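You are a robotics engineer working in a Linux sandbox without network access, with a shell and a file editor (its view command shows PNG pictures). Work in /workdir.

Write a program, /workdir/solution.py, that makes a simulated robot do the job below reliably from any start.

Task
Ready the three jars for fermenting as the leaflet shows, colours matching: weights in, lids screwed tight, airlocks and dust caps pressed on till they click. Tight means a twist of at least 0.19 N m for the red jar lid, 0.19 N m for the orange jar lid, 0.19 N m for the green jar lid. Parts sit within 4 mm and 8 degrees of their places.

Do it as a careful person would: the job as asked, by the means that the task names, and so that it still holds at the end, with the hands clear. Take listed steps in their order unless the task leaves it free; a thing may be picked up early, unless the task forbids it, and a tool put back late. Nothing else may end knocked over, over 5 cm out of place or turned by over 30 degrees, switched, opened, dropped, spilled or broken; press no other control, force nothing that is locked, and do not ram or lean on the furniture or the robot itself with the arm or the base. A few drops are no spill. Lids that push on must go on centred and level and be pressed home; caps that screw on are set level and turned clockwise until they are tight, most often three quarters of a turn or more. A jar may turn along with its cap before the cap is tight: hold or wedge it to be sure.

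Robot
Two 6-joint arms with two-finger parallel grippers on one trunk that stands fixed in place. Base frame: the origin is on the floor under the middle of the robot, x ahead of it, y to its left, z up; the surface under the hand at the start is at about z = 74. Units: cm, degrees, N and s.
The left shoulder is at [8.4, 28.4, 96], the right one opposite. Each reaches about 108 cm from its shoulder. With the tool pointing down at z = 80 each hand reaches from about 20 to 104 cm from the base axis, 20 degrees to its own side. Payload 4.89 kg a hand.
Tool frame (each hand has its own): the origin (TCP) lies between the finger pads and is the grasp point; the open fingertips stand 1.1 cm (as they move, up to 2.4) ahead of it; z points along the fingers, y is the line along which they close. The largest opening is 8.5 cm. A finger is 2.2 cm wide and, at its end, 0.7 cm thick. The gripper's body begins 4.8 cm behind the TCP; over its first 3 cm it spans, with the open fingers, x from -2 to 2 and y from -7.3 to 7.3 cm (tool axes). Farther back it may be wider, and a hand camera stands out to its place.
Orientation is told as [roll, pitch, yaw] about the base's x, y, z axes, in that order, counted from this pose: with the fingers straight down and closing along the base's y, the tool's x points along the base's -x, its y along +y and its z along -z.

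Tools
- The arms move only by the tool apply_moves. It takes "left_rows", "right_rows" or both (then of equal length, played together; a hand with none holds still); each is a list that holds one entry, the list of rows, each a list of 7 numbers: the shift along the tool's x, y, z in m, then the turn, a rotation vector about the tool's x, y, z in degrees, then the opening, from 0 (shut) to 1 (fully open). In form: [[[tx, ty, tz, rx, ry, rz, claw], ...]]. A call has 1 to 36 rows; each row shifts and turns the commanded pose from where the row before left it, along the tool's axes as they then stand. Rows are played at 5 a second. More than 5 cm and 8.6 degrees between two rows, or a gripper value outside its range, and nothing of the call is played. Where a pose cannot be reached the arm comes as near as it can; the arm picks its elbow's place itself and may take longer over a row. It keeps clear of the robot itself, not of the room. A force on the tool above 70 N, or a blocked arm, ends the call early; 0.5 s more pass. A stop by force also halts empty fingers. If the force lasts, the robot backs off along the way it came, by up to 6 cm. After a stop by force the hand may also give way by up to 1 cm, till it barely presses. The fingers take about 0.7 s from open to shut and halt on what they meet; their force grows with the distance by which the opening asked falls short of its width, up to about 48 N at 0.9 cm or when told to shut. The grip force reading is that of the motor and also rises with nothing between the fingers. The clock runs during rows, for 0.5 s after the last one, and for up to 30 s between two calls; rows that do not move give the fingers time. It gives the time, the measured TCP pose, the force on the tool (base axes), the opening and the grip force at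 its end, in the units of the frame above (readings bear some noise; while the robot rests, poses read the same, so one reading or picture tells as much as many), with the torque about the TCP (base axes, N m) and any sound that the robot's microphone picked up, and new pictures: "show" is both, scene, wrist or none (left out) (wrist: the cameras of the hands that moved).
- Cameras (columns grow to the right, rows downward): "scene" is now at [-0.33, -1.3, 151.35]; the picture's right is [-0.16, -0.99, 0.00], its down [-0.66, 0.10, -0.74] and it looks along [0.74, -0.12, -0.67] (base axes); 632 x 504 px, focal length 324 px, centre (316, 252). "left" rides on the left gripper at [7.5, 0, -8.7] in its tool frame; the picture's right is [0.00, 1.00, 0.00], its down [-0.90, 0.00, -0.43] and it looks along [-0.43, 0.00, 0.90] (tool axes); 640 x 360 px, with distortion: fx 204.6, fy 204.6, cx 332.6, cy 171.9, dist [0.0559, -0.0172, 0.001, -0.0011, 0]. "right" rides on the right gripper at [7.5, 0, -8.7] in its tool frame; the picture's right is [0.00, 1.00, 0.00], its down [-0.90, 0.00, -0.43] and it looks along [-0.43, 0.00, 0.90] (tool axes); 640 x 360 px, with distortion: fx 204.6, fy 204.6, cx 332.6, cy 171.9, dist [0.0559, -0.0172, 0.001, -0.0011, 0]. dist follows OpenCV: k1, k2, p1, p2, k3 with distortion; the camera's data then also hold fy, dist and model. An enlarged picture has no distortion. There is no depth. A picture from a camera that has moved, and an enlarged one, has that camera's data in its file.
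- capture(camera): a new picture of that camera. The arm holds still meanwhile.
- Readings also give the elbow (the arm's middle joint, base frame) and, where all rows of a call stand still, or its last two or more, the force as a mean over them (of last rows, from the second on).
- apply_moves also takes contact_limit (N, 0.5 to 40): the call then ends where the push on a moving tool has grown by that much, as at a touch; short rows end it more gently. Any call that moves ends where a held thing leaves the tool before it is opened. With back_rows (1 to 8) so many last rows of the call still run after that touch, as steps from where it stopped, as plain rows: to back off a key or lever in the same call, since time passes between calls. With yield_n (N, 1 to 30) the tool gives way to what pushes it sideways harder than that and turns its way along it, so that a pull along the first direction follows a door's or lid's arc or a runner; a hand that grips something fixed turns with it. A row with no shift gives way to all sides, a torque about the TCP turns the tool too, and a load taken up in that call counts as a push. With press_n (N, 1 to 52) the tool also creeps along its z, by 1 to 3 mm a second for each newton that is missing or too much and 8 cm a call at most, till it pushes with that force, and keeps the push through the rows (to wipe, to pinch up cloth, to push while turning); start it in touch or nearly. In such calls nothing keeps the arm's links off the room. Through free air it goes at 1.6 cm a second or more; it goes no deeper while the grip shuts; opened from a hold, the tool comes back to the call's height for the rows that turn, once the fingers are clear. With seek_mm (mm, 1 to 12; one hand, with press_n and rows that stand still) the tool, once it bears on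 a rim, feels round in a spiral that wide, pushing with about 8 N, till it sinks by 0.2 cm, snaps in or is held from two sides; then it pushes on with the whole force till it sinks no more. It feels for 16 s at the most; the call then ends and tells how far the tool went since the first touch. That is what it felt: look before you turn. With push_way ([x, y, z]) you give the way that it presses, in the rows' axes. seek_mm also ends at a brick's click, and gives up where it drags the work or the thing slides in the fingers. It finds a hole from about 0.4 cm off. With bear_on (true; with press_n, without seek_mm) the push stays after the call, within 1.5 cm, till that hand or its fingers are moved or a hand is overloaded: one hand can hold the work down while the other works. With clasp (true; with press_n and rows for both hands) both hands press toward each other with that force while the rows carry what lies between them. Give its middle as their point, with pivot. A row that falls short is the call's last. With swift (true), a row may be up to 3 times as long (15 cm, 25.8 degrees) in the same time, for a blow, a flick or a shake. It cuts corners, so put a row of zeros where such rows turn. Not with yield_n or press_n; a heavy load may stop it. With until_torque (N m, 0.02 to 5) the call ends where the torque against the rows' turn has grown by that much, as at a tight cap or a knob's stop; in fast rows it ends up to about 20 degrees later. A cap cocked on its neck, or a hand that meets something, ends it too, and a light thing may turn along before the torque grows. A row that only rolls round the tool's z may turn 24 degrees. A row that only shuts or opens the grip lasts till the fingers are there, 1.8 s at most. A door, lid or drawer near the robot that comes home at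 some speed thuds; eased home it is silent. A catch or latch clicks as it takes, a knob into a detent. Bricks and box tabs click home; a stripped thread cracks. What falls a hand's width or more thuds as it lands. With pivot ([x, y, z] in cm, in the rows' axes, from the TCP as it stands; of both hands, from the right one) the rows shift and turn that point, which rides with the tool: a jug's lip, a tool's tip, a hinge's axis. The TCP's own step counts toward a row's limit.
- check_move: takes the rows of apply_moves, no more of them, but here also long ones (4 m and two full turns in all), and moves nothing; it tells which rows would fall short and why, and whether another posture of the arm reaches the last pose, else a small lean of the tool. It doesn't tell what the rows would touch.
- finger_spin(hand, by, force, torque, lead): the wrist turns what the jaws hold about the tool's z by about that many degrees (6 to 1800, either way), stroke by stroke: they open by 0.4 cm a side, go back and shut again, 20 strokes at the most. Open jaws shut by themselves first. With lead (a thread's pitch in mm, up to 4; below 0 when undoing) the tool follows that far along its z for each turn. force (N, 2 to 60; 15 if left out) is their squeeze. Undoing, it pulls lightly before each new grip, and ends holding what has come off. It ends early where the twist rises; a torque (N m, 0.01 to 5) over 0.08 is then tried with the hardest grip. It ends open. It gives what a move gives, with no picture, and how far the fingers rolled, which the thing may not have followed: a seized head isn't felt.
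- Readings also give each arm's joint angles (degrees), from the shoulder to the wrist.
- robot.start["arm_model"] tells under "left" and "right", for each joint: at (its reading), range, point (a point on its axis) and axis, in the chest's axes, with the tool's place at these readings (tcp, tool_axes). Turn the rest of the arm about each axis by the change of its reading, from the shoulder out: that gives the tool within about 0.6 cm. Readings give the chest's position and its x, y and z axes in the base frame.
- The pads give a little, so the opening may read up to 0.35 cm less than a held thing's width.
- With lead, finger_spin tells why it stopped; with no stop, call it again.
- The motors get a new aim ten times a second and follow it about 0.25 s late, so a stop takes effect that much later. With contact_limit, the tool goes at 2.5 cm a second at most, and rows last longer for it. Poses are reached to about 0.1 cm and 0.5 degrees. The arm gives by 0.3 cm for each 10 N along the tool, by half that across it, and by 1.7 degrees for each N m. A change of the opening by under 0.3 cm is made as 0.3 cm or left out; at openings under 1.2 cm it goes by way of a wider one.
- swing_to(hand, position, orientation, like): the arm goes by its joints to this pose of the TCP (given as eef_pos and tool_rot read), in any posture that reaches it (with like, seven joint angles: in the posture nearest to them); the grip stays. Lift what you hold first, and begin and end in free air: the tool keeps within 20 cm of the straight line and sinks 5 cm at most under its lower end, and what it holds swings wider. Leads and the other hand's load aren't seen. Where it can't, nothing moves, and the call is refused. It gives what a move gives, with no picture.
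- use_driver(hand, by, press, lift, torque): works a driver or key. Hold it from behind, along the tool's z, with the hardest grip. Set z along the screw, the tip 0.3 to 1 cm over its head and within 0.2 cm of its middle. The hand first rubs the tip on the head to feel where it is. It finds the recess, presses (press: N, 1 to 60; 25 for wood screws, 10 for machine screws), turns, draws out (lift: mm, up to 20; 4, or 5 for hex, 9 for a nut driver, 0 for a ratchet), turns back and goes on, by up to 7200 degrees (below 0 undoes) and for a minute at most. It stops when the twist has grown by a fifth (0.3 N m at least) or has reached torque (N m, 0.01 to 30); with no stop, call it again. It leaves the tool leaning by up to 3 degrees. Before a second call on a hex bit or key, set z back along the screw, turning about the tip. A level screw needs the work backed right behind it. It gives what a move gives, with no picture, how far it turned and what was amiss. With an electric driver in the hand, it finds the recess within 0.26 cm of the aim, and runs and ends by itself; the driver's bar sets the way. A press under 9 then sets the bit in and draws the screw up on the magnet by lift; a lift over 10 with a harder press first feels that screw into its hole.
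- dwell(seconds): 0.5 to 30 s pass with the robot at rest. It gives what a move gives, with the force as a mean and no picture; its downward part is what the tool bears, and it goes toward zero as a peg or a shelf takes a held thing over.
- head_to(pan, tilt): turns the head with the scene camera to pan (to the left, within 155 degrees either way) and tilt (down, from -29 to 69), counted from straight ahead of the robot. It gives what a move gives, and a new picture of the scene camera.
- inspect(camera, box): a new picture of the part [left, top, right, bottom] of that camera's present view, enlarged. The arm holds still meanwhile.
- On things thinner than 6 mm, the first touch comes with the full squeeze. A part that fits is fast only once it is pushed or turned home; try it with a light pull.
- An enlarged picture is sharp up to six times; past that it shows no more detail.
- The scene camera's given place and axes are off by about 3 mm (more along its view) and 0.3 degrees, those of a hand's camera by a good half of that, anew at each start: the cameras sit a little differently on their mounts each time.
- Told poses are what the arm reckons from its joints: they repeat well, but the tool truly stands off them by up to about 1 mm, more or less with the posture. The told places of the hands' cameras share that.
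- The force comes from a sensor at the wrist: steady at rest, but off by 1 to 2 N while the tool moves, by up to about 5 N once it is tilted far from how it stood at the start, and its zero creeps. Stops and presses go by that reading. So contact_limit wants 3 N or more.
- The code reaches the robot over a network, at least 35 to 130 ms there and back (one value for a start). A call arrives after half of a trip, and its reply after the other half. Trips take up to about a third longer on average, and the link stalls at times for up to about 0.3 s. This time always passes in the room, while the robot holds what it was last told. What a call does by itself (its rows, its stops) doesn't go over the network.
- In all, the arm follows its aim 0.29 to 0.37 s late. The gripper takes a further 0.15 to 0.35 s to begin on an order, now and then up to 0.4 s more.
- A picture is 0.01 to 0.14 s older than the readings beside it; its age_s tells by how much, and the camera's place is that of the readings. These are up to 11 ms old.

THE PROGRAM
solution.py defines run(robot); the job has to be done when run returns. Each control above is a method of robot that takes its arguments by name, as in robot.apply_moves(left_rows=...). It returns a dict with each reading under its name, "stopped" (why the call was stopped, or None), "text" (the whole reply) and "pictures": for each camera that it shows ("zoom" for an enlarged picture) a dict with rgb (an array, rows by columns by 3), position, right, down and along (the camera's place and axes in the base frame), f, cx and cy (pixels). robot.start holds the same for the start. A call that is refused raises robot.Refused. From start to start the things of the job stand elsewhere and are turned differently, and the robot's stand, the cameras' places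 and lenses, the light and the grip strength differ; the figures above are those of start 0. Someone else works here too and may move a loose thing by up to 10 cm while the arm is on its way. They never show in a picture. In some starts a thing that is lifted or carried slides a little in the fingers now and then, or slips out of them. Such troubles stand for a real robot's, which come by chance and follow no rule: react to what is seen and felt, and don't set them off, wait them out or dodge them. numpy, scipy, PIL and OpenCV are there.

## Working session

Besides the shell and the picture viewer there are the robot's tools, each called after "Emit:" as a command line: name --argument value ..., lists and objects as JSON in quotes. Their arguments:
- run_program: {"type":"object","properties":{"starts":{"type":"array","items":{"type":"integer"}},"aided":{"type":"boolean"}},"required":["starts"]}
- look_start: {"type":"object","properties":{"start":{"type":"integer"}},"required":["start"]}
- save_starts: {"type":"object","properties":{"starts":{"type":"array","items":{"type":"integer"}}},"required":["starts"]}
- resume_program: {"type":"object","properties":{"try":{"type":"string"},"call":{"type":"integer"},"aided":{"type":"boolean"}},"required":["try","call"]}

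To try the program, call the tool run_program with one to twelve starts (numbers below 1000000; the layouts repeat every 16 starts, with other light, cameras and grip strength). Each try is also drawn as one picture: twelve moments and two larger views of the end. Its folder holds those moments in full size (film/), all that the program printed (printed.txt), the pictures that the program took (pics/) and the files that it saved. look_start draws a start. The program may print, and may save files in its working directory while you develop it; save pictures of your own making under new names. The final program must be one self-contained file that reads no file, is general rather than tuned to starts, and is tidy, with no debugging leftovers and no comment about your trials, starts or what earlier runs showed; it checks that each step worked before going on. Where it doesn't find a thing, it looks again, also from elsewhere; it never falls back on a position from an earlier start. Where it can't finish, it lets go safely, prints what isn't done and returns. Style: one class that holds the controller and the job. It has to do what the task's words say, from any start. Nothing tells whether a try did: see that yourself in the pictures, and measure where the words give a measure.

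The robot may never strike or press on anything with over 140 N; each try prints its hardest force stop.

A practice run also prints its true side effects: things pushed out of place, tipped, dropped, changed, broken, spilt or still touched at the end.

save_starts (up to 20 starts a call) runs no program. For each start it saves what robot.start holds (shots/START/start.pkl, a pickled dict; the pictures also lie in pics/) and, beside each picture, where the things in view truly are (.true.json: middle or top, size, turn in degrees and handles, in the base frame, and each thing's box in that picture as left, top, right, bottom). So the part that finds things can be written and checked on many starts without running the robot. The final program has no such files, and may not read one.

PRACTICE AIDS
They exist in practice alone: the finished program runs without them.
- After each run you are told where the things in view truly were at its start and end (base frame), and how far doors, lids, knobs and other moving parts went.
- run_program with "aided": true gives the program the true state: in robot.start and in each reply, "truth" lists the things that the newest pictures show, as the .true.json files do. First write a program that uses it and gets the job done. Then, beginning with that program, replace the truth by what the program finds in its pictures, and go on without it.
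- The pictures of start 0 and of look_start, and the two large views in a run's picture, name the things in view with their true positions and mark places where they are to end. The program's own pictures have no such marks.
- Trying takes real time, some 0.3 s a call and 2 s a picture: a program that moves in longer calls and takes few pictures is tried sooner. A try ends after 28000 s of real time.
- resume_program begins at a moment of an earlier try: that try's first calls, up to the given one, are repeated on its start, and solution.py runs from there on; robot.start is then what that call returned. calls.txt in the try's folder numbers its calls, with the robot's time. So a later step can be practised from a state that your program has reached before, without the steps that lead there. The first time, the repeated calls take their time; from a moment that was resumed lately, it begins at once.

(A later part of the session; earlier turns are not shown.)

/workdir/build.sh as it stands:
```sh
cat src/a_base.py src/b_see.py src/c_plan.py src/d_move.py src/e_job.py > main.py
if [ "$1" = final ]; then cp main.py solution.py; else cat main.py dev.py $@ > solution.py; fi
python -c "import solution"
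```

```bash
cd /workdir && sed -n 261,500p src/e_job.py
```

```text
            error = (seat + aside - self.held().pos) * (1, 1, 0)
            down = np.arange(0, shape.entry + 1.3, 0.2)[:, None] * UP
            self.follow(hand, moved(self.pose(hand), error - down), contact_limit=3.5)
            if self.load.kind == "airlock":
                self.press(hand, 12, 4)
            if self.held().pos[2] < seat[2] + min(shape.entry - 0.42, 0.8):
                return True
            self.rise(hand, 1.2)
        self.rise(hand, 1.5)
        return False

    def press_home(self, hand, forces):
        """Presses down ever harder till it clicks, unless the fingers slide."""
        start = self.frame(hand)[0][2]
        for force in forces:
            if not self.clicked and self.frame(hand)[0][2] > start - 0.5:
                self.press(hand, force, 4)
        self.press(hand, 3, 3)

    def leave_weight(self, idle):
        """Lets go of a weight in a jar's mouth, where the fingers have little room. If they jam there,
        so that the tool bears more than its idle reading, the jar is set back and they open afresh."""
        load, hand = self.load, self.load.hand
        seated = self.pose(hand)
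        for slack in (0.24, 0.24, 0.18, 0.18, 0.12):
            self.let_go(slack, 1)
            if self.burden(hand) < idle + 1.7:
                return self.rise(hand, 3.2)
            self.glide(hand, seated, 0.2)
            self.grip(hand, 0)
            self.load = load
        self.rise(hand, 5)
        raise RuntimeError("the fingers jam in the jar's mouth")

    def mount(self, colour):
        """Mounts the held part on the jar of a colour; tells whether it can be, as it is held."""
        hand, part, seat = self.load.hand, self.load.part, self.seated(self.load.kind, colour)
        self.clicked = False
        for asides in ([0 * X], [0 * X, *circle(0, 0.17, 4)[0]], circle(0, 0.3, 6)[0]):
            yaw, idle = self.line_up(colour), self.burden(hand)
            if yaw is None:
                return False
            if self.insert(colour, yaw, asides):
                break
        else:
            raise RuntimeError(f"the {part.name} doesn't go into its seat")
        if part.kind in PUSH_FITS:
            self.press_home(hand, (17, 22, 27))
        if part.kind == "weight":
            self.leave_weight(idle)
        else:
            self.let_go(1.4, self.hover_rise(seat))
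        part.fast = self.clicked if part.kind in PUSH_FITS else part.kind != "lid"
        self.confirm(hand, part, colour)
        return True

    def confirm(self, hand, part, colour):
        """Makes sure by a look that a part sits on its jar."""
        if part.stack:
            self.stacks[colour].pop()
        seat = self.seated(part.kind, colour)
        part.pos, part.stack, part.last_seen = None, None, seat.pos
        if not self.find_seated(self.look(hand, surface(seat)), part, colour):
            part.tumbled = True
            raise RuntimeError(f"the {part.name} doesn't sit in its place")

    def bears(self, hand, torque, idle, angle, force):
        """Turns a lid on slowly; tells whether the twist rose by a torque over its idle reading."""
        torque += max(idle - self.state[hand + "_moment"][2], 0)
        return self.roll(hand, min(self.roll_room(hand), angle), 2, press_n=force, until_torque=torque)

    def screw_down(self, hand, lid):
        """Screws a lid tight, wedging its jar in the pocket by pressing on it."""
        wide = self.opening[hand]
        for stroke in range(5):
            self.roll(hand, self.roll_room(hand) - 334, 23)
            self.glide(hand, self.grasp_poses(lid, [self.pose(hand)[3]], [0])[0], 0.45, contact_limit=5)
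            idle = self.state[hand + "_moment"][2]
            self.grip(hand, 0)
            holds = abs(self.width(hand) - grip_on(lid)[1]) < 0.25
            stiff = holds and self.roll(hand, 295, 16, press_n=12, until_torque=0.12)
            if stiff and stroke == 0:  # too soon: the lid may sit cocked on the neck
                self.roll(hand, self.roll_room(hand) - 334, 16, press_n=12)
            elif stiff or holds and stroke > 1:
                lid.fast = all(self.bears(hand, TIGHT, idle, angle, 22 + 2 * stroke) for angle in (36, 16))
                self.bears(hand, SNUG, idle, 10, 27)
            self.grip(hand, wide)
            if lid.fast or not holds:
                break

    def fasten(self, part):
        """Screws a mounted lid tight, or presses on an airlock's or cap's top till it clicks."""
        way, self.clicked = self.fastening(part), False
        if part.kind == "lid":
            self.travel(way.hand, way.look, grip_on(part)[1] + 1.4)
            self.screw_down(way.hand, part)
        else:
            self.travel(way.hand, way.look, 1.4 * SHAPES[part.kind].radius)
            if self.glide(way.hand, moved(way.pose, -0.6 * UP), 0.25, contact_limit=4):
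                self.press_home(way.hand, (30, 40, 52, 52))
                part.pushes += 1
        self.rise(way.hand, 3.5)
        part.fast |= self.clicked and part.kind in PUSH_FITS
        self.confirm(way.hand, part, part.stack)
        if not part.fast and part.pushes > 2:
            print(f"No click was heard from the {part.name}, but it sits in its place and goes no deeper.")
            part.fast = True
        if not part.fast:
            raise RuntimeError(f"the {part.name} isn't fast yet")

    # ---------------------------------------------------------------- the job

    def shift(self, part):
        """Moves a loose part to a free place, or else a neighbour that keeps the hands from it."""
        queue = [part]
        for thing in queue:
            grasp = self.choose_grasp(thing, self.jar_for(thing), aside=True)
            if grasp:
                thing.mishaps += 1
                self.take(thing, grasp)
                return self.put_aside(self.jar_for(thing))
            queue += [other for other in self.blockers(thing) if all(other is not q for q in queue)]
        raise RuntimeError(f"no hand can get at the {part.name}")

    def fetch_holder(self):
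        """One step toward having the holder where an upright hand reaches all its pockets."""
        goal, blockers = self.holder_goal()
        self.kept_clear = [goal]
        if blockers:
            return self.shift(blockers[0])
        hand, poses = self.holder_carry(goal)
        if hand is None:
            nearest = min(self.loose(), key=lambda part: part.mishaps + distance(self.holder, part.pos))
            return self.shift(nearest)
        self.travel(hand, moved(poses[0], 4.5 * UP), WEB + 2)
        before = self.holder.pos
        view = self.look(hand, surface(self.holder))
        if not self.refind(view, self.holder) or length(self.holder.pos - before) > 0.6:
            self.search(view, self.holder)
            raise RuntimeError("the holder has moved")
        poses = moved(poses, self.holder.pos - before)
        if not self.glide(hand, poses[0], 0.45, contact_limit=5):
            self.grip(hand, 0)
            if abs(self.width(hand) - WEB) < 0.6:
                self.rise(hand, 0.6)
                self.glide(hand, moved(poses[1], 0.6 * UP), 0.5, contact_limit=8)
                self.glide(hand, moved(self.pose(hand), -UP), 0.12, contact_limit=4)
                self.place(self.holder, goal)
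            self.grip(hand, WEB + 1.2)
        self.rise(hand, 4.5)
        view = self.look(hand, surface(self.holder))
        return self.refind(view, self.holder) or self.search(view, self.holder)

    def holder_in_reach(self):
        return all(self.stretch(self.seated("jar", colour).pos) < 89.4 for colour in COLOURS)

    def advance(self, kind):
        """One step toward having a part of this kind on every jar."""
        for part in self.parts:
            if part.stack and not part.fast:
                return self.fasten(part)
        options = [(grasp.cost + 3 * part.mishaps, part, colour, grasp)
                   for part in self.loose() if part.kind == kind for colour in self.open_seats(part)
                   for grasp in [self.choose_grasp(part, colour, aside=False) or Record(cost=np.inf)]]
        if not options:
            return self.seek(kind)
        cost, part, colour, grasp = min(options, key=lambda option: option[0])
        if np.isinf(cost):
            self.look_over(part)
            return part.pos is not None and self.shift(part)
        for other in self.loose() if grasp.direct and kind != "weight" else []:
            if other is not part and distance(self.holder, other.pos) < 25 and self.gets_walled_in(other):
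                return self.shift(other)
        part.mishaps += 1
        self.take(part, grasp)
        part.mishaps -= 1
        if not (grasp.direct and self.mount(colour)):
            self.put_aside(colour)

    def persist(self, step, finished):
        """Repeats a step till its aim is reached, looking round afresh after each mishap."""
        mishaps, unsure = 0, False
        for _ in range(40):
            if finished():
                return
            try:
                if self.load:
                    self.put_aside(self.jar_for(self.load))
                if unsure:
                    self.recover()
                missing = len(self.missing())
                if not finished():
                    step()
                unsure = len(self.missing()) > missing
            except (RuntimeError, self.robot.Refused) as mishap:
                mishaps, unsure = mishaps + 1, True
                if mishaps > 12:
                    raise
                print(f"Trying again: {mishap}.")
        raise RuntimeError("the work makes no headway")

    def undone(self, *kinds):
        return [part.name for part in self.parts if part.kind in kinds and not (part.stack and part.fast)]

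    def withdraw(self):
        """Sets down what is still held and takes both hands away."""
        if self.load:
            with suppress(RuntimeError, self.robot.Refused):
                self.put_aside(self.jar_for(self.load))
        if self.load:
            with suppress(RuntimeError, self.robot.Refused):
                hand, drop = self.load.hand, self.held().pos[2] - TABLE + 1
                self.glide(hand, moved(self.pose(hand), -drop * UP), 0.4, contact_limit=4)
                self.let_go(1.2, 6)
        for hand in SIDES:
            with suppress(RuntimeError, self.robot.Refused):
                self.park(hand)

    def run(self):
        try:
            self.get_bearings()
            self.persist(self.fetch_holder, self.holder_in_reach)
            for kind in STAGES:
                self.kept_clear = []
                self.persist(lambda: self.advance(kind), lambda: not self.undone(kind))
        except (RuntimeError, LookupError, self.robot.Refused) as trouble:
            print(f"Giving up: {trouble}. Not done: {', '.join(self.undone(*STAGES))}.")
        self.withdraw()


def run(robot):
    JarSetter(robot).run()
```

```bash
cd /workdir && awk 'length>110' src/*.py; ./build.sh final && cp solution.py final_v3.py && md5sum solution.py && grep -nE "open\(|pickle|truth|import os|imwrite|\.save" solution.py; python -m pyflakes solution.py 2>/dev/null
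```

```text
489091a39c05b87e8fa6989985db3600  solution.py
```

Emit:
run_program --starts '[160,161,162,163,164,165,166,167,168,169,170,171]' --aided false

```text
start 160: the program ran to its end; ended at 723 s after 372 calls; force stops 0; side effects: none; picture: runs/041_start160/film.png
truly, at the start (base frame, cm): jar holder middle [80.0, -9.7, 75.4], turned 6.0 degrees; radish jar middle [105.0, 14.6, 79.2], turned -58.0 degrees; pickling weight middle [70.2, 7.5, 75.1], turned -159.0 degrees; carrot jar middle [83.2, 24.8, 79.2], turned -118.0 degrees; pickling weight middle [91.8, 12.2, 75.1], turned -121.0 degrees; bean jar middle [68.3, 18.0, 79.2], turned 80.0 degrees; pickling weight middle [69.8, 31.4, 75.1], turned -76.0 degrees; red jar lid middle [71.0, -54.6, 74.9], turned 180.0 degrees; red airlock middle [74.7, -23.5, 75.6], turned 126.0 degrees; red dust cap middle [101.2, 6.1, 74.7], turned -79.0 degrees; orange jar lid middle [74.5, -42.5, 74.9], turned -17.0 degrees; orange airlock middle [89.3, -59.1, 75.6], turned -64.0 degrees; orange dust cap middle [86.6, 1.4, 74.7], turned 50.0 degrees; green jar lid middle [67.6, -33.1, 74.9], turned 126.0 degrees; green airlock middle [93.0, -22.0, 75.6], turned -109.0 degrees; green dust cap middle [76.9, -31.8, 74.7], turned -9.0 degrees
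truly, at the end (base frame, cm): jar holder middle [80.1, -9.7, 75.4], turned 6.0 degrees; radish jar middle [71.8, -10.4, 80.0], turned -66.0 degrees; pickling weight middle [71.8, -10.3, 83.5], turned 133.0 degrees; carrot jar middle [80.3, -9.5, 80.0], turned -40.0 degrees; pickling weight middle [88.8, -8.6, 83.5], turned 97.0 degrees; bean jar middle [88.7, -8.6, 80.0], turned 28.0 degrees; pickling weight middle [80.2, -9.4, 83.5], turned -133.0 degrees; red jar lid middle [71.8, -10.4, 85.0], turned 24.0 degrees; red airlock middle [71.8, -10.4, 88.5], turned -180.0 degrees; red dust cap middle [71.8, -10.4, 91.7], turned -64.0 degrees; orange jar lid middle [80.3, -9.5, 85.0], turned -118.0 degrees; orange airlock middle [80.3, -9.5, 88.5], turned -132.0 degrees; orange dust cap middle [80.3, -9.5, 91.7], turned 80.0 degrees; green jar lid middle [88.7, -8.6, 85.0], turned -134.0 degrees; green airlock middle [88.7, -8.6, 88.5], turned 175.0 degrees; green dust cap middle [88.7, -8.6, 91.7], turned -8.0 degrees

start 161: the program ran to its end; ended at 718 s after 391 calls; force stops 0; side effects: none; picture: runs/041_start161/film.png
truly, at the start (base frame, cm): jar holder middle [86.8, -10.7, 75.4], turned -92.0 degrees; radish jar middle [74.9, 28.3, 79.2], turned -21.0 degrees; pickling weight middle [80.8, 11.6, 75.1], turned 167.0 degrees; carrot jar middle [84.2, 41.2, 79.2], turned 0.0 degrees; pickling weight middle [98.1, -1.8, 75.1], turned 79.0 degrees; bean jar middle [75.5, -9.7, 79.2], turned -163.0 degrees; pickling weight middle [98.2, 6.0, 75.1], turned -2.0 degrees; red jar lid middle [98.5, -39.7, 74.9], turned -157.0 degrees; red airlock middle [73.8, -33.0, 75.6], turned -70.0 degrees; red dust cap middle [71.6,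 -1.2, 74.7], turned -143.0 degrees; orange jar lid middle [99.2, -11.6, 74.9], turned -67.0 degrees; orange airlock middle [82.3, -54.2, 75.6], turned -179.0 degrees; orange dust cap middle [82.8, -37.1, 74.7], turned 63.0 degrees; green jar lid middle [68.2, -21.5, 74.9], turned -41.0 degrees; green airlock middle [75.5, -56.8, 75.6], turned -73.0 degrees; green dust cap middle [78.4, 1.4, 74.7], turned -169.0 degrees
truly, at the end (base frame, cm): jar holder middle [86.1, -12.2, 75.4], turned -92.0 degrees; radish jar middle [86.6, -3.5, 80.0], turned -34.0 degrees; pickling weight middle [86.0, -20.5, 83.5], turned 155.0 degrees; carrot jar middle [86.3, -12.0, 80.0], turned -93.0 degrees; pickling weight middle [86.7, -3.4, 83.5], turned -8.0 degrees; bean jar middle [86.0, -20.5, 80.0], turned -174.0 degrees; pickling weight middle [86.4, -12.0, 83.5], turned 10.0 degrees; red jar lid middle [86.6, -3.5, 85.0], turned 150.0 degrees; red airlock middle [86.6, -3.5, 88.5], turned 179.0 degrees; red dust cap middle [86.6, -3.5, 91.7], turned -143.0 degrees; orange jar lid middle [86.3, -12.0, 85.0], turned -158.0 degrees; orange airlock middle [86.3, -12.0, 88.5], turned -179.0 degrees; orange dust cap middle [86.3, -12.0, 91.7], turned 3.0 degrees; green jar lid middle [86.0, -20.5, 85.0], turned -180.0 degrees; green airlock middle [86.0, -20.5, 88.5], turned -180.0 degrees; green dust cap middle [86.0, -20.5, 91.7], turned 177.0 degrees

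start 162: the program ran to its end; ended at 706 s after 355 calls; force stops 0; side effects: none; picture: runs/041_start162/film.png
truly, at the start (base frame, cm): jar holder middle [86.0, -11.0, 75.4], turned -88.0 degrees; radish jar middle [90.5, 37.1, 79.2], turned -107.0 degrees; pickling weight middle [95.7, 9.6, 75.1], turned 44.0 degrees; carrot jar middle [93.0, 20.3, 79.2], turned -133.0 degrees; pickling weight middle [69.1, 13.1, 75.1], turned -27.0 degrees; bean jar middle [83.6, 21.4, 79.2], turned 116.0 degrees; pickling weight middle [71.3, 24.0, 75.1], turned 47.0 degrees; red jar lid middle [67.5, -45.0, 74.9], turned 40.0 degrees; red airlock middle [95.4, -7.1, 75.6], turned -121.0 degrees; red dust cap middle [65.6, -14.2, 74.7], turned 175.0 degrees; orange jar lid middle [80.8, -32.0, 74.9], turned -115.0 degrees; orange airlock middle [71.8, -36.0, 75.6], turned -179.0 degrees; orange dust cap middle [73.2, -11.3, 74.7], turned -173.0 degrees; green jar lid middle [86.4, -54.8, 74.9], turned -68.0 degrees; green airlock middle [99.9, -45.3, 75.6], turned 156.0 degrees; green dust cap middle [76.2, 4.0, 74.7], turned 131.0 degrees
truly, at the end (base frame, cm): jar holder middle [86.2, -10.9, 75.4], turned -88.0 degrees; radish jar middle [86.1, -2.3, 80.0], turned -112.0 degrees; pickling weight middle [86.0, -2.3, 83.5], turned -96.0 degrees; carrot jar middle [86.4, -10.8, 80.0], turned 104.0 degrees; pickling weight middle [86.6, -19.2, 83.5], turned -68.0 degrees; bean jar middle [86.6, -19.2, 80.0], turned 45.0 degrees; pickling weight middle [86.4, -10.8, 83.5], turned -1.0 degrees; red jar lid middle [86.1, -2.3, 85.0], turned 38.0 degrees; red airlock middle [86.1, -2.3, 88.5], turned 171.0 degrees; red dust cap middle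 [86.1, -2.3, 91.7], turned 176.0 degrees; orange jar lid middle [86.4, -10.8, 85.0], turned 138.0 degrees; orange airlock middle [86.4, -10.8, 88.5], turned 180.0 degrees; orange dust cap middle [86.4, -10.8, 91.7], turned 126.0 degrees; green jar lid middle [86.6, -19.2, 85.0], turned 90.0 degrees; green airlock middle [86.6, -19.2, 88.5], turned -166.0 degrees; green dust cap middle [86.6, -19.2, 91.7], turned 131.0 degrees

start 163: the program ran to its end; ended at 627 s after 339 calls; force stops 0; side effects: none; picture: runs/041_start163/film.png
truly, at the start (base frame, cm): jar holder middle [86.7, -19.6, 75.4], turned -85.0 degrees; radish jar middle [105.6, 12.5, 79.2], turned 159.0 degrees; pickling weight middle [65.1, -23.8, 75.1], turned 93.0 degrees; carrot jar middle [89.8, 22.4, 79.2], turned -71.0 degrees; pickling weight middle [63.8, -10.2, 75.1], turned -179.0 degrees; bean jar middle [74.2, -20.7, 79.2], turned -44.0 degrees; pickling weight middle [82.5, 7.7, 75.1], turned -165.0 degrees; red jar lid middle [82.0, -55.8, 74.9], turned -15.0 degrees; red airlock middle [73.2, -64.8, 75.6], turned -25.0 degrees; red dust cap middle [75.5, 11.4, 74.7], turned -94.0 degrees; orange jar lid middle [95.6, -68.3, 74.9], turned -22.0 degrees; orange airlock middle [80.6, -30.6, 75.6], turned -121.0 degrees; orange dust cap middle [78.1, -36.7, 74.7], turned -1.0 degrees; green jar lid middle [98.1, -40.4, 74.9], turned -171.0 degrees; green airlock middle [97.5, -27.8, 75.6], turned -78.0 degrees; green dust cap middle [65.8, -36.7, 74.7], turned 157.0 degrees
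truly, at the end (base frame, cm): jar holder middle [86.9, -19.5, 75.4], turned -85.0 degrees; radish jar middle [86.2, -10.9, 80.0], turned 90.0 degrees; pickling weight middle [87.9, -27.8, 83.5], turned 80.0 degrees; carrot jar middle [87.0, -19.4, 80.0], turned -127.0 degrees; pickling weight middle [87.1, -19.4, 83.5], turned 171.0 degrees; bean jar middle [87.7, -27.8, 80.0], turned -54.0 degrees; pickling weight middle [86.2, -10.9, 83.5], turned 171.0 degrees; red jar lid middle [86.2, -10.9, 85.0], turned -68.0 degrees; red airlock middle [86.2, -10.9, 88.5], turned 180.0 degrees; red dust cap middle [86.2, -10.9, 91.7], turned -139.0 degrees; orange jar lid middle [87.0, -19.4, 85.0], turned -151.0 degrees; orange airlock middle [87.0, -19.4, 88.5], turned -172.0 degrees; orange dust cap middle [87.0, -19.4, 91.7], turned -1.0 degrees; green jar lid middle [87.7, -27.8, 85.0], turned 44.0 degrees; green airlock middle [87.7, -27.8, 88.5], turned -52.0 degrees; green dust cap middle [87.7, -27.8, 91.7], turned 157.0 degrees
Trying again: the green airlock doesn't lie as the grasp was planned.

start 164: the program ran to its end; ended at 655 s after 324 calls; force stops 0; side effects: none; picture: runs/041_start164/film.png
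truly, at the start (base frame, cm): jar holder middle [87.8, -12.9, 75.4], turned 102.0 degrees; radish jar middle [87.0, 10.5, 79.2], turned 140.0 degrees; pickling weight middle [70.2, -11.0, 75.1], turned -144.0 degrees; carrot jar middle [93.6, 33.5, 79.2], turned 8.0 degrees; pickling weight middle [68.1, 2.1, 75.1], turned 22.0 degrees; bean jar middle [77.8, 30.1, 79.2], turned 74.0 degrees; pickling weight middle [69.1, 20.9, 75.1], turned -96.0 degrees; red jar lid middle [71.4, -48.3, 74.9], turned 122.0 degrees; red airlock middle [99.3, -41.7, 75.6], turned -133.0 degrees; red dust cap middle [70.4, -17.9, 74.7], turned 167.0 degrees; orange jar lid middle [70.2, -35.2, 74.9], turned -35.0 degrees; orange airlock middle [91.9, -58.2, 75.6], turned 145.0 degrees; orange dust cap middle [66.9, -27.1, 74.7], turned -88.0 degrees; green jar lid middle [82.5, -54.1, 74.9], turned 102.0 degrees; green airlock middle [96.6, -49.6, 75.6], turned -14.0 degrees; green dust cap middle [81.3, -35.0, 74.7], turned 2.0 degrees
truly, at the end (base frame, cm): jar holder middle [87.9, -12.8, 75.4], turned 101.0 degrees; radish jar middle [89.7, -20.9, 80.0], turned 88.0 degrees; pickling weight middle [86.4, -4.3, 83.5], turned 96.0 degrees; carrot jar middle [88.0, -12.6, 80.0], turned -61.0 degrees; pickling weight middle [89.7, -21.0, 83.5], turned -31.0 degrees; bean jar middle [86.3, -4.3, 80.0], turned 28.0 degrees; pickling weight middle [88.0, -12.6, 83.5], turned -137.0 degrees; red jar lid middle [89.7, -20.9, 85.0], turned -32.0 degrees; red airlock middle [89.7, -20.9, 88.5], turned 178.0 degrees; red dust cap middle [89.7, -20.9, 91.7], turned 92.0 degrees; orange jar lid middle [88.0, -12.6, 85.0], turned -146.0 degrees; orange airlock middle [88.0, -12.6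, 88.5], turned 180.0 degrees; orange dust cap middle [88.0, -12.6, 91.7], turned 151.0 degrees; green jar lid middle [86.3, -4.3, 85.0], turned 87.0 degrees; green airlock middle [86.3, -4.3, 88.5], turned 173.0 degrees; green dust cap middle [86.3, -4.3, 91.7], turned -120.0 degrees

start 165: the program ran to its end; ended at 692 s after 362 calls; force stops 0; side effects: none; picture: runs/041_start165/film.png
truly, at the start (base frame, cm): jar holder middle [86.3, -16.3, 75.4], turned -89.0 degrees; radish jar middle [70.2, -10.4, 79.2], turned -38.0 degrees; pickling weight middle [97.6, -2.9, 75.1], turned 13.0 degrees; carrot jar middle [69.2, 3.6, 79.2], turned -105.0 degrees; pickling weight middle [82.8, 11.2, 75.1], turned -138.0 degrees; bean jar middle [75.6, 23.7, 79.2], turned -176.0 degrees; pickling weight middle [91.6, 25.7, 75.1], turned 135.0 degrees; red jar lid middle [97.8, -39.9, 74.9], turned 64.0 degrees; red airlock middle [76.6, -52.8, 75.6], turned 147.0 degrees; red dust cap middle [73.7, -21.5, 74.7], turned 29.0 degrees; orange jar lid middle [68.0, -44.0, 74.9], turned -42.0 degrees; orange airlock middle [99.4, -49.8, 75.6], turned 115.0 degrees; orange dust cap middle [66.4, -21.1, 74.7], turned 39.0 degrees; green jar lid middle [82.0, -39.2, 74.9], turned -94.0 degrees; green airlock middle [71.9, -30.3, 75.6], turned -78.0 degrees; green dust cap middle [95.8, -27.6, 74.7], turned 158.0 degrees
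truly, at the end (base frame, cm): jar holder middle [86.5, -16.3, 75.4], turned -90.0 degrees; radish jar middle [86.6, -7.6, 80.0], turned 42.0 degrees; pickling weight middle [86.6, -7.7, 83.5], turned 3.0 degrees; carrot jar middle [86.6, -16.2, 80.0], turned -127.0 degrees; pickling weight middle [86.7, -24.7, 83.5], turned 172.0 degrees; bean jar middle [86.8, -24.7, 80.0], turned 28.0 degrees; pickling weight middle [86.7, -16.2, 83.5], turned 113.0 degrees; red jar lid middle [86.6, -7.6, 85.0], turned 98.0 degrees; red airlock middle [86.6, -7.6, 88.5], turned 180.0 degrees; red dust cap middle [86.6, -7.6, 91.7], turned -91.0 degrees; orange jar lid middle [86.6, -16.2, 85.0], turned -108.0 degrees; orange airlock middle [86.6, -16.2, 88.5], turned -180.0 degrees; orange dust cap middle [86.6, -16.2, 91.7], turned 9.0 degrees; green jar lid middle [86.8, -24.7, 85.0], turned 83.0 degrees; green airlock middle [86.8, -24.7, 88.5], turned 180.0 degrees; green dust cap middle [86.8, -24.7, 91.7], turned 128.0 degrees

start 166: the program ran to its end; ended at 738 s after 371 calls; force stops 0; side effects: none; picture: runs/041_start166/film.png
truly, at the start (base frame, cm): jar holder middle [91.6, -5.1, 75.4], turned -92.0 degrees; radish jar middle [94.7, 28.4, 79.2], turned -12.0 degrees; pickling weight middle [81.4, 20.3, 75.1], turned -7.0 degrees; carrot jar middle [94.0, 18.5, 79.2], turned -9.0 degrees; pickling weight middle [67.7, 38.0, 75.1], turned -167.0 degrees; bean jar middle [76.6, 12.7, 79.2], turned 144.0 degrees; pickling weight middle [73.0, 27.5, 75.1], turned 41.0 degrees; red jar lid middle [77.6, -10.7, 74.9], turned 152.0 degrees; red airlock middle [82.3, -35.5, 75.6], turned 95.0 degrees; red dust cap middle [86.3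, 13.5, 74.7], turned 138.0 degrees; orange jar lid middle [74.2, -39.0, 74.9], turned -105.0 degrees; orange airlock middle [74.3, -50.9, 75.6], turned 156.0 degrees; orange dust cap middle [70.1, -1.5, 74.7], turned 96.0 degrees; green jar lid middle [83.5, -51.1, 74.9], turned 95.0 degrees; green airlock middle [96.9, -37.8, 75.6], turned 73.0 degrees; green dust cap middle [82.6, -1.5, 74.7], turned -90.0 degrees
truly, at the end (base frame, cm): jar holder middle [86.6, -5.1, 75.4], turned -86.0 degrees; radish jar middle [86.2, 3.4, 80.0], turned 6.0 degrees; pickling weight middle [86.9, -4.9, 83.5], turned -157.0 degrees; carrot jar middle [86.8, -5.0, 80.0], turned -84.0 degrees; pickling weight middle [86.2, 3.4, 83.5], turned -88.0 degrees; bean jar middle [87.4, -13.4, 80.0], turned 118.0 degrees; pickling weight middle [87.4, -13.4, 83.5], turned -15.0 degrees; red jar lid middle [86.2, 3.4, 85.0], turned 115.0 degrees; red airlock middle [86.2, 3.4, 88.5], turned 180.0 degrees; red dust cap middle [86.2, 3.4, 91.7], turned -162.0 degrees; orange jar lid middle [86.8, -5.0, 85.0], turned -72.0 degrees; orange airlock middle [86.8, -5.0, 88.5], turned -168.0 degrees; orange dust cap middle [86.8, -5.0, 91.7], turned 96.0 degrees; green jar lid middle [87.4, -13.4, 85.0], turned -56.0 degrees; green airlock middle [87.4, -13.4, 88.5], turned -178.0 degrees; green dust cap middle [87.4, -13.4, 91.7], turned -170.0 degrees
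Trying again: the green cap doesn't lie as the grasp was planned.

start 167: the program ran to its end; ended at 679 s after 339 calls; force stops 0; side effects: none; picture: runs/041_start167/film.png
truly, at the start (base frame, cm): jar holder middle [90.2, -7.0, 75.4], turned 89.0 degrees; radish jar middle [87.1, 44.3, 79.2], turned 86.0 degrees; pickling weight middle [79.4, -8.9, 75.1], turned -88.0 degrees; carrot jar middle [76.7, 22.7, 79.2], turned 179.0 degrees; pickling weight middle [77.3, -1.5, 75.1], turned 7.0 degrees; bean jar middle [73.5, 13.7, 79.2], turned -136.0 degrees; pickling weight middle [77.3, 4.8, 75.1], turned 6.0 degrees; red jar lid middle [70.3, -47.4, 74.9], turned 32.0 degrees; red airlock middle [96.0, -27.0, 75.6], turned 79.0 degrees; red dust cap middle [69.2, -26.3, 74.7], turned -29.0 degrees; orange jar lid middle [78.3, -25.5, 74.9], turned 143.0 degrees; orange airlock middle [82.9, -48.9, 75.6], turned 93.0 degrees; orange dust cap middle [69.5, -8.8, 74.7], turned -145.0 degrees; green jar lid middle [101.4, -42.7, 74.9], turned 82.0 degrees; green airlock middle [69.2, -34.4, 75.6], turned -172.0 degrees; green dust cap middle [86.4, 17.6, 74.7], turned -121.0 degrees
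truly, at the end (base frame, cm): jar holder middle [86.8, -5.1, 75.4], turned 95.0 degrees; radish jar middle [87.6, -13.4, 80.0], turned -66.0 degrees; pickling weight middle [87.7, -13.4, 83.5], turned 151.0 degrees; carrot jar middle [86.9, -4.9, 80.0], turned 100.0 degrees; pickling weight middle [86.9, -4.9, 83.5], turned -147.0 degrees; bean jar middle [86.3, 3.4, 80.0], turned -112.0 degrees; pickling weight middle [86.4, 3.4, 83.5], turned 118.0 degrees; red jar lid middle [87.6, -13.4, 85.0], turned 164.0 degrees; red airlock middle [87.6, -13.4, 88.5], turned 171.0 degrees; red dust cap middle [87.6, -13.4, 91.7], turned -104.0 degrees; orange jar lid middle [86.9, -4.9, 85.0], turned 172.0 degrees; orange airlock middle [86.9, -4.9, 88.5], turned -166.0 degrees; orange dust cap middle [86.9, -4.9, 91.7], turned -145.0 degrees; green jar lid middle [86.3, 3.4, 85.0], turned 36.0 degrees; green airlock middle [86.3, 3.4, 88.5], turned -180.0 degrees; green dust cap middle [86.3, 3.4, 91.7], turned -121.0 degrees

start 168: the program ran to its end; ended at 780 s after 380 calls; force stops 0; side effects: none; picture: runs/041_start168/film.png
truly, at the start (base frame, cm): jar holder middle [86.9, -3.3, 75.4], turned -88.0 degrees; radish jar middle [77.1, 2.7, 79.2], turned 2.0 degrees; pickling weight middle [88.7, 19.7, 75.1], turned -46.0 degrees; carrot jar middle [94.5, 43.0, 79.2], turned -33.0 degrees; pickling weight middle [98.4, 8.1, 75.1], turned 57.0 degrees; bean jar middle [76.3, 11.3, 79.2], turned 149.0 degrees; pickling weight middle [78.0, 32.0, 75.1], turned 21.0 degrees; red jar lid middle [91.1, -50.2, 74.9], turned -70.0 degrees; red airlock middle [97.2, -4.9, 75.6], turned 110.0 degrees; red dust cap middle [66.0, -18.3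, 74.7], turned -60.0 degrees; orange jar lid middle [78.4, -27.2, 74.9], turned 51.0 degrees; orange airlock middle [99.2, -32.5, 75.6], turned 126.0 degrees; orange dust cap middle [66.7, -28.8, 74.7], turned -17.0 degrees; green jar lid middle [98.0, -19.9, 74.9], turned -117.0 degrees; green airlock middle [77.4, -16.1, 75.6], turned 67.0 degrees; green dust cap middle [69.2, -0.3, 74.7], turned 73.0 degrees
truly, at the end (base frame, cm): jar holder middle [86.1, -3.7, 75.4], turned -89.0 degrees; radish jar middle [86.1, 4.8, 80.0], turned 40.0 degrees; pickling weight middle [86.4, -12.1, 83.5], turned -58.0 degrees; carrot jar middle [86.2, -3.6, 80.0], turned -126.0 degrees; pickling weight middle [86.4, -3.6, 83.5], turned -36.0 degrees; bean jar middle [86.4, -12.1, 80.0], turned -163.0 degrees; pickling weight middle [86.1, 4.7, 83.5], turned 72.0 degrees; red jar lid middle [86.1, 4.8, 85.0], turned -54.0 degrees; red airlock middle [86.1, 4.8, 88.5], turned -171.0 degrees; red dust cap middle [86.1, 4.8, 91.7], turned 45.0 degrees; orange jar lid middle [86.2, -3.6, 85.0], turned 168.0 degrees; orange airlock middle [86.2, -3.6, 88.5], turned 180.0 degrees; orange dust cap middle [86.2, -3.6, 91.7], turned -18.0 degrees; green jar lid middle [86.4, -12.1, 85.0], turned 66.0 degrees; green airlock middle [86.4, -12.1, 88.5], turned -172.0 degrees; green dust cap middle [86.4, -12.1, 91.7], turned 14.0 degrees

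start 169: the program ran to its end; ended at 613 s after 328 calls; force stops 0; side effects: none; picture: runs/041_start169/film.png
truly, at the start (base frame, cm): jar holder middle [83.2, -23.9, 75.4], turned -86.0 degrees; radish jar middle [102.5, 5.3, 79.2], turned -95.0 degrees; pickling weight middle [70.2, -1.6, 75.1], turned 61.0 degrees; carrot jar middle [79.7, 9.2, 79.2], turned 86.0 degrees; pickling weight middle [70.0, -21.3, 75.1], turned -16.0 degrees; bean jar middle [92.3, -0.6, 79.2], turned -157.0 degrees; pickling weight middle [83.4, 18.0, 75.1], turned -20.0 degrees; red jar lid middle [82.6, -56.4, 74.9], turned -176.0 degrees; red airlock middle [104.5, -45.3, 75.6], turned -143.0 degrees; red dust cap middle [76.8, -5.5, 74.7], turned -176.0 degrees; orange jar lid middle [80.3, -69.3, 74.9], turned 137.0 degrees; orange airlock middle [72.6, -34.1, 75.6], turned 95.0 degrees; orange dust cap middle [97.6, -37.5, 74.7], turned 69.0 degrees; green jar lid middle [69.9, -43.9, 74.9], turned -28.0 degrees; green airlock middle [95.1, -23.7, 75.6], turned 83.0 degrees; green dust cap middle [65.9, -28.5, 74.7], turned -177.0 degrees
truly, at the end (base frame, cm): jar holder middle [83.4, -23.9, 75.4], turned -86.0 degrees; radish jar middle [83.0, -15.2, 80.0], turned -148.0 degrees; pickling weight middle [83.5, -23.8, 83.5], turned 39.0 degrees; carrot jar middle [83.6, -23.7, 80.0], turned 64.0 degrees; pickling weight middle [84.1, -32.3, 83.5], turned -46.0 degrees; bean jar middle [84.1, -32.3, 80.0], turned 84.0 degrees; pickling weight middle [83.1, -15.2, 83.5], turned -27.0 degrees; red jar lid middle [83.0, -15.2, 85.0], turned 146.0 degrees; red airlock middle [83.0, -15.2, 88.5], turned 180.0 degrees; red dust cap middle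 [83.0, -15.2, 91.7], turned -147.0 degrees; orange jar lid middle [83.6, -23.7, 85.0], turned -1.0 degrees; orange airlock middle [83.6, -23.7, 88.5], turned -164.0 degrees; orange dust cap middle [83.6, -23.7, 91.7], turned 69.0 degrees; green jar lid middle [84.1, -32.3, 85.0], turned 144.0 degrees; green airlock middle [84.1, -32.3, 88.5], turned -180.0 degrees; green dust cap middle [84.1, -32.3, 91.7], turned -178.0 degrees
Trying again: the red jar doesn't lie as the grasp was planned.

start 170: the program ran to its end; ended at 734 s after 372 calls; force stops 0; side effects: none; picture: runs/041_start170/film.png
truly, at the start (base frame, cm): jar holder middle [85.6, -4.4, 75.4], turned -89.0 degrees; radish jar middle [81.5, 31.9, 79.2], turned 137.0 degrees; pickling weight middle [66.7, -1.7, 75.1], turned 55.0 degrees; carrot jar middle [70.6, 19.7, 79.2], turned 125.0 degrees; pickling weight middle [100.0, 25.3, 75.1], turned -119.0 degrees; bean jar middle [86.3, 19.6, 79.2], turned -73.0 degrees; pickling weight middle [66.4, 8.5, 75.1], turned -94.0 degrees; red jar lid middle [70.8, -48.8, 74.9], turned -91.0 degrees; red airlock middle [81.4, -26.3, 75.6], turned 110.0 degrees; red dust cap middle [66.5, -12.4, 74.7], turned -152.0 degrees; orange jar lid middle [97.6, 2.6, 74.9], turned 111.0 degrees; orange airlock middle [68.0, -31.6, 75.6], turned 170.0 degrees; orange dust cap middle [69.3, -22.7, 74.7], turned -103.0 degrees; green jar lid middle [79.1, -41.4, 74.9], turned 176.0 degrees; green airlock middle [75.8, -6.1, 75.6], turned -9.0 degrees; green dust cap middle [94.7, -17.5, 74.7], turned -133.0 degrees
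truly, at the end (base frame, cm): jar holder middle [85.8, -4.4, 75.4], turned -89.0 degrees; radish jar middle [85.7, 4.0, 80.0], turned -179.0 degrees; pickling weight middle [86.1, -12.7, 83.5], turned 33.0 degrees; carrot jar middle [85.9, -4.3, 80.0], turned 43.0 degrees; pickling weight middle [85.9, -4.3, 83.5], turned 173.0 degrees; bean jar middle [86.1, -12.7, 80.0], turned -80.0 degrees; pickling weight middle [85.7, 4.1, 83.5], turned -35.0 degrees; red jar lid middle [85.7, 4.0, 85.0], turned -149.0 degrees; red airlock middle [85.7, 4.0, 88.5], turned 179.0 degrees; red dust cap middle [85.7, 4.0, 91.7], turned -78.0 degrees; orange jar lid middle [85.9, -4.3, 85.0], turned -72.0 degrees; orange airlock middle [85.9, -4.3, 88.5], turned -180.0 degrees; orange dust cap middle [85.9, -4.3, 91.7], turned 152.0 degrees; green jar lid middle [86.1, -12.7, 85.0], turned 22.0 degrees; green airlock middle [86.1, -12.7, 88.5], turned 171.0 degrees; green dust cap middle [86.1, -12.7, 91.7], turned -149.0 degrees

start 171: the program ran to its end; ended at 708 s after 348 calls; force stops 0; side effects: none; picture: runs/041_start171/film.png
truly, at the start (base frame, cm): jar holder middle [89.7, -0.7, 75.4], turned -129.0 degrees; radish jar middle [66.7, 18.2, 79.2], turned -73.0 degrees; pickling weight middle [72.2, 7.1, 75.1], turned -92.0 degrees; carrot jar middle [74.8, 36.8, 79.2], turned -101.0 degrees; pickling weight middle [82.9, 24.2, 75.1], turned 2.0 degrees; bean jar middle [96.4, 26.1, 79.2], turned -108.0 degrees; pickling weight middle [94.3, 43.2, 75.1], turned 22.0 degrees; red jar lid middle [79.7, -27.9, 74.9], turned -114.0 degrees; red airlock middle [72.3, -44.5, 75.6], turned 75.0 degrees; red dust cap middle [80.9, 16.9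, 74.7], turned -87.0 degrees; orange jar lid middle [103.4, -35.8, 74.9], turned -120.0 degrees; orange airlock middle [92.3, -32.2, 78.1], turned -85.0 degrees; orange dust cap middle [80.1, -40.9, 74.7], turned 157.0 degrees; green jar lid middle [72.0, -54.2, 74.9], turned 158.0 degrees; green airlock middle [91.1, -49.3, 75.6], turned 122.0 degrees; green dust cap middle [70.4, -19.9, 74.7], turned -39.0 degrees
truly, at the end (base frame, cm): jar holder middle [88.4, 10.2, 75.4], turned -110.0 degrees; radish jar middle [91.5, 18.2, 80.0], turned -55.0 degrees; pickling weight middle [91.4, 18.2, 83.5], turned -92.0 degrees; carrot jar middle [88.6, 10.3, 80.0], turned -67.0 degrees; pickling weight middle [88.8, 10.3, 83.5], turned 99.0 degrees; bean jar middle [85.7, 2.3, 80.0], turned 107.0 degrees; pickling weight middle [85.7, 2.3, 83.5], turned 116.0 degrees; red jar lid middle [91.5, 18.2, 85.0], turned 145.0 degrees; red airlock middle [91.5, 18.2, 88.5], turned -180.0 degrees; red dust cap middle [91.5, 18.2, 91.7], turned 33.0 degrees; orange jar lid middle [88.6, 10.3, 85.0], turned 173.0 degrees; orange airlock middle [88.6, 10.3, 88.5], turned -85.0 degrees; orange dust cap middle [88.6, 10.3, 91.7], turned 155.0 degrees; green jar lid middle [85.7, 2.3, 85.0], turned 17.0 degrees; green airlock middle [85.7, 2.3, 88.5], turned -174.0 degrees; green dust cap middle [85.7, 2.3, 91.7], turned -39.0 degrees
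Trying again: the holder has moved.
```

```bash
cd /workdir; md5sum solution.py final_v3.py; ls runs/041_start171 | head; for n in $(seq 160 171); do echo -n "$n clicks: "; grep -ciE "snap|click" runs/041_start$n/calls.txt; done; head -5 runs/041_start171/calls.txt; cat t22.py
```

```text
489091a39c05b87e8fa6989985db3600  solution.py
489091a39c05b87e8fa6989985db3600  final_v3.py
calls.txt
film
film.png
pics
printed.txt
solution.py
160 clicks: 0
161 clicks: 0
162 clicks: 0
163 clicks: 0
164 clicks: 0
165 clicks: 0
166 clicks: 0
167 clicks: 0
168 clicks: 0
169 clicks: 0
170 clicks: 0
171 clicks: 0
1 0.1 s inspect
2 2.5 s apply_moves
3 2.5 s inspect
4 5.3 s apply_moves
5 6.4 s head_to
import glob,pickle,collections,sys,numpy as np
from main import *
J={'red':'radish jar','orange':'carrot jar','green':'bean jar'}
H=collections.Counter()
for d in sorted(sum((glob.glob(f'runs/{r}_*') for r in sys.argv[1:]),[])):
    try: fits=pickle.load(open(d+'/fits.pkl','rb'))[0]
    except Exception as e: continue
    out=[]
    for c in J:
        rel=[]
        for f in fits:
            if f['by']=='find_seated' and pickle.loads(f['out']).name==c+' lid':
                T={t['name']:t for t in f['truth']}
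                if c+' jar lid' in T and J[c] in T and T[c+' jar lid']['centre'][2]>84: rel.append(T[c+' jar lid']['yaw']-T[J[c]]['yaw'])
        if len(rel)>1:
            a=int(450+wrap(rel[0]-rel[-1]-450)); out.append(a); H[a]+=1
    print(d[5:],out,end='; ')
print(); print(sorted(H.items()))
```

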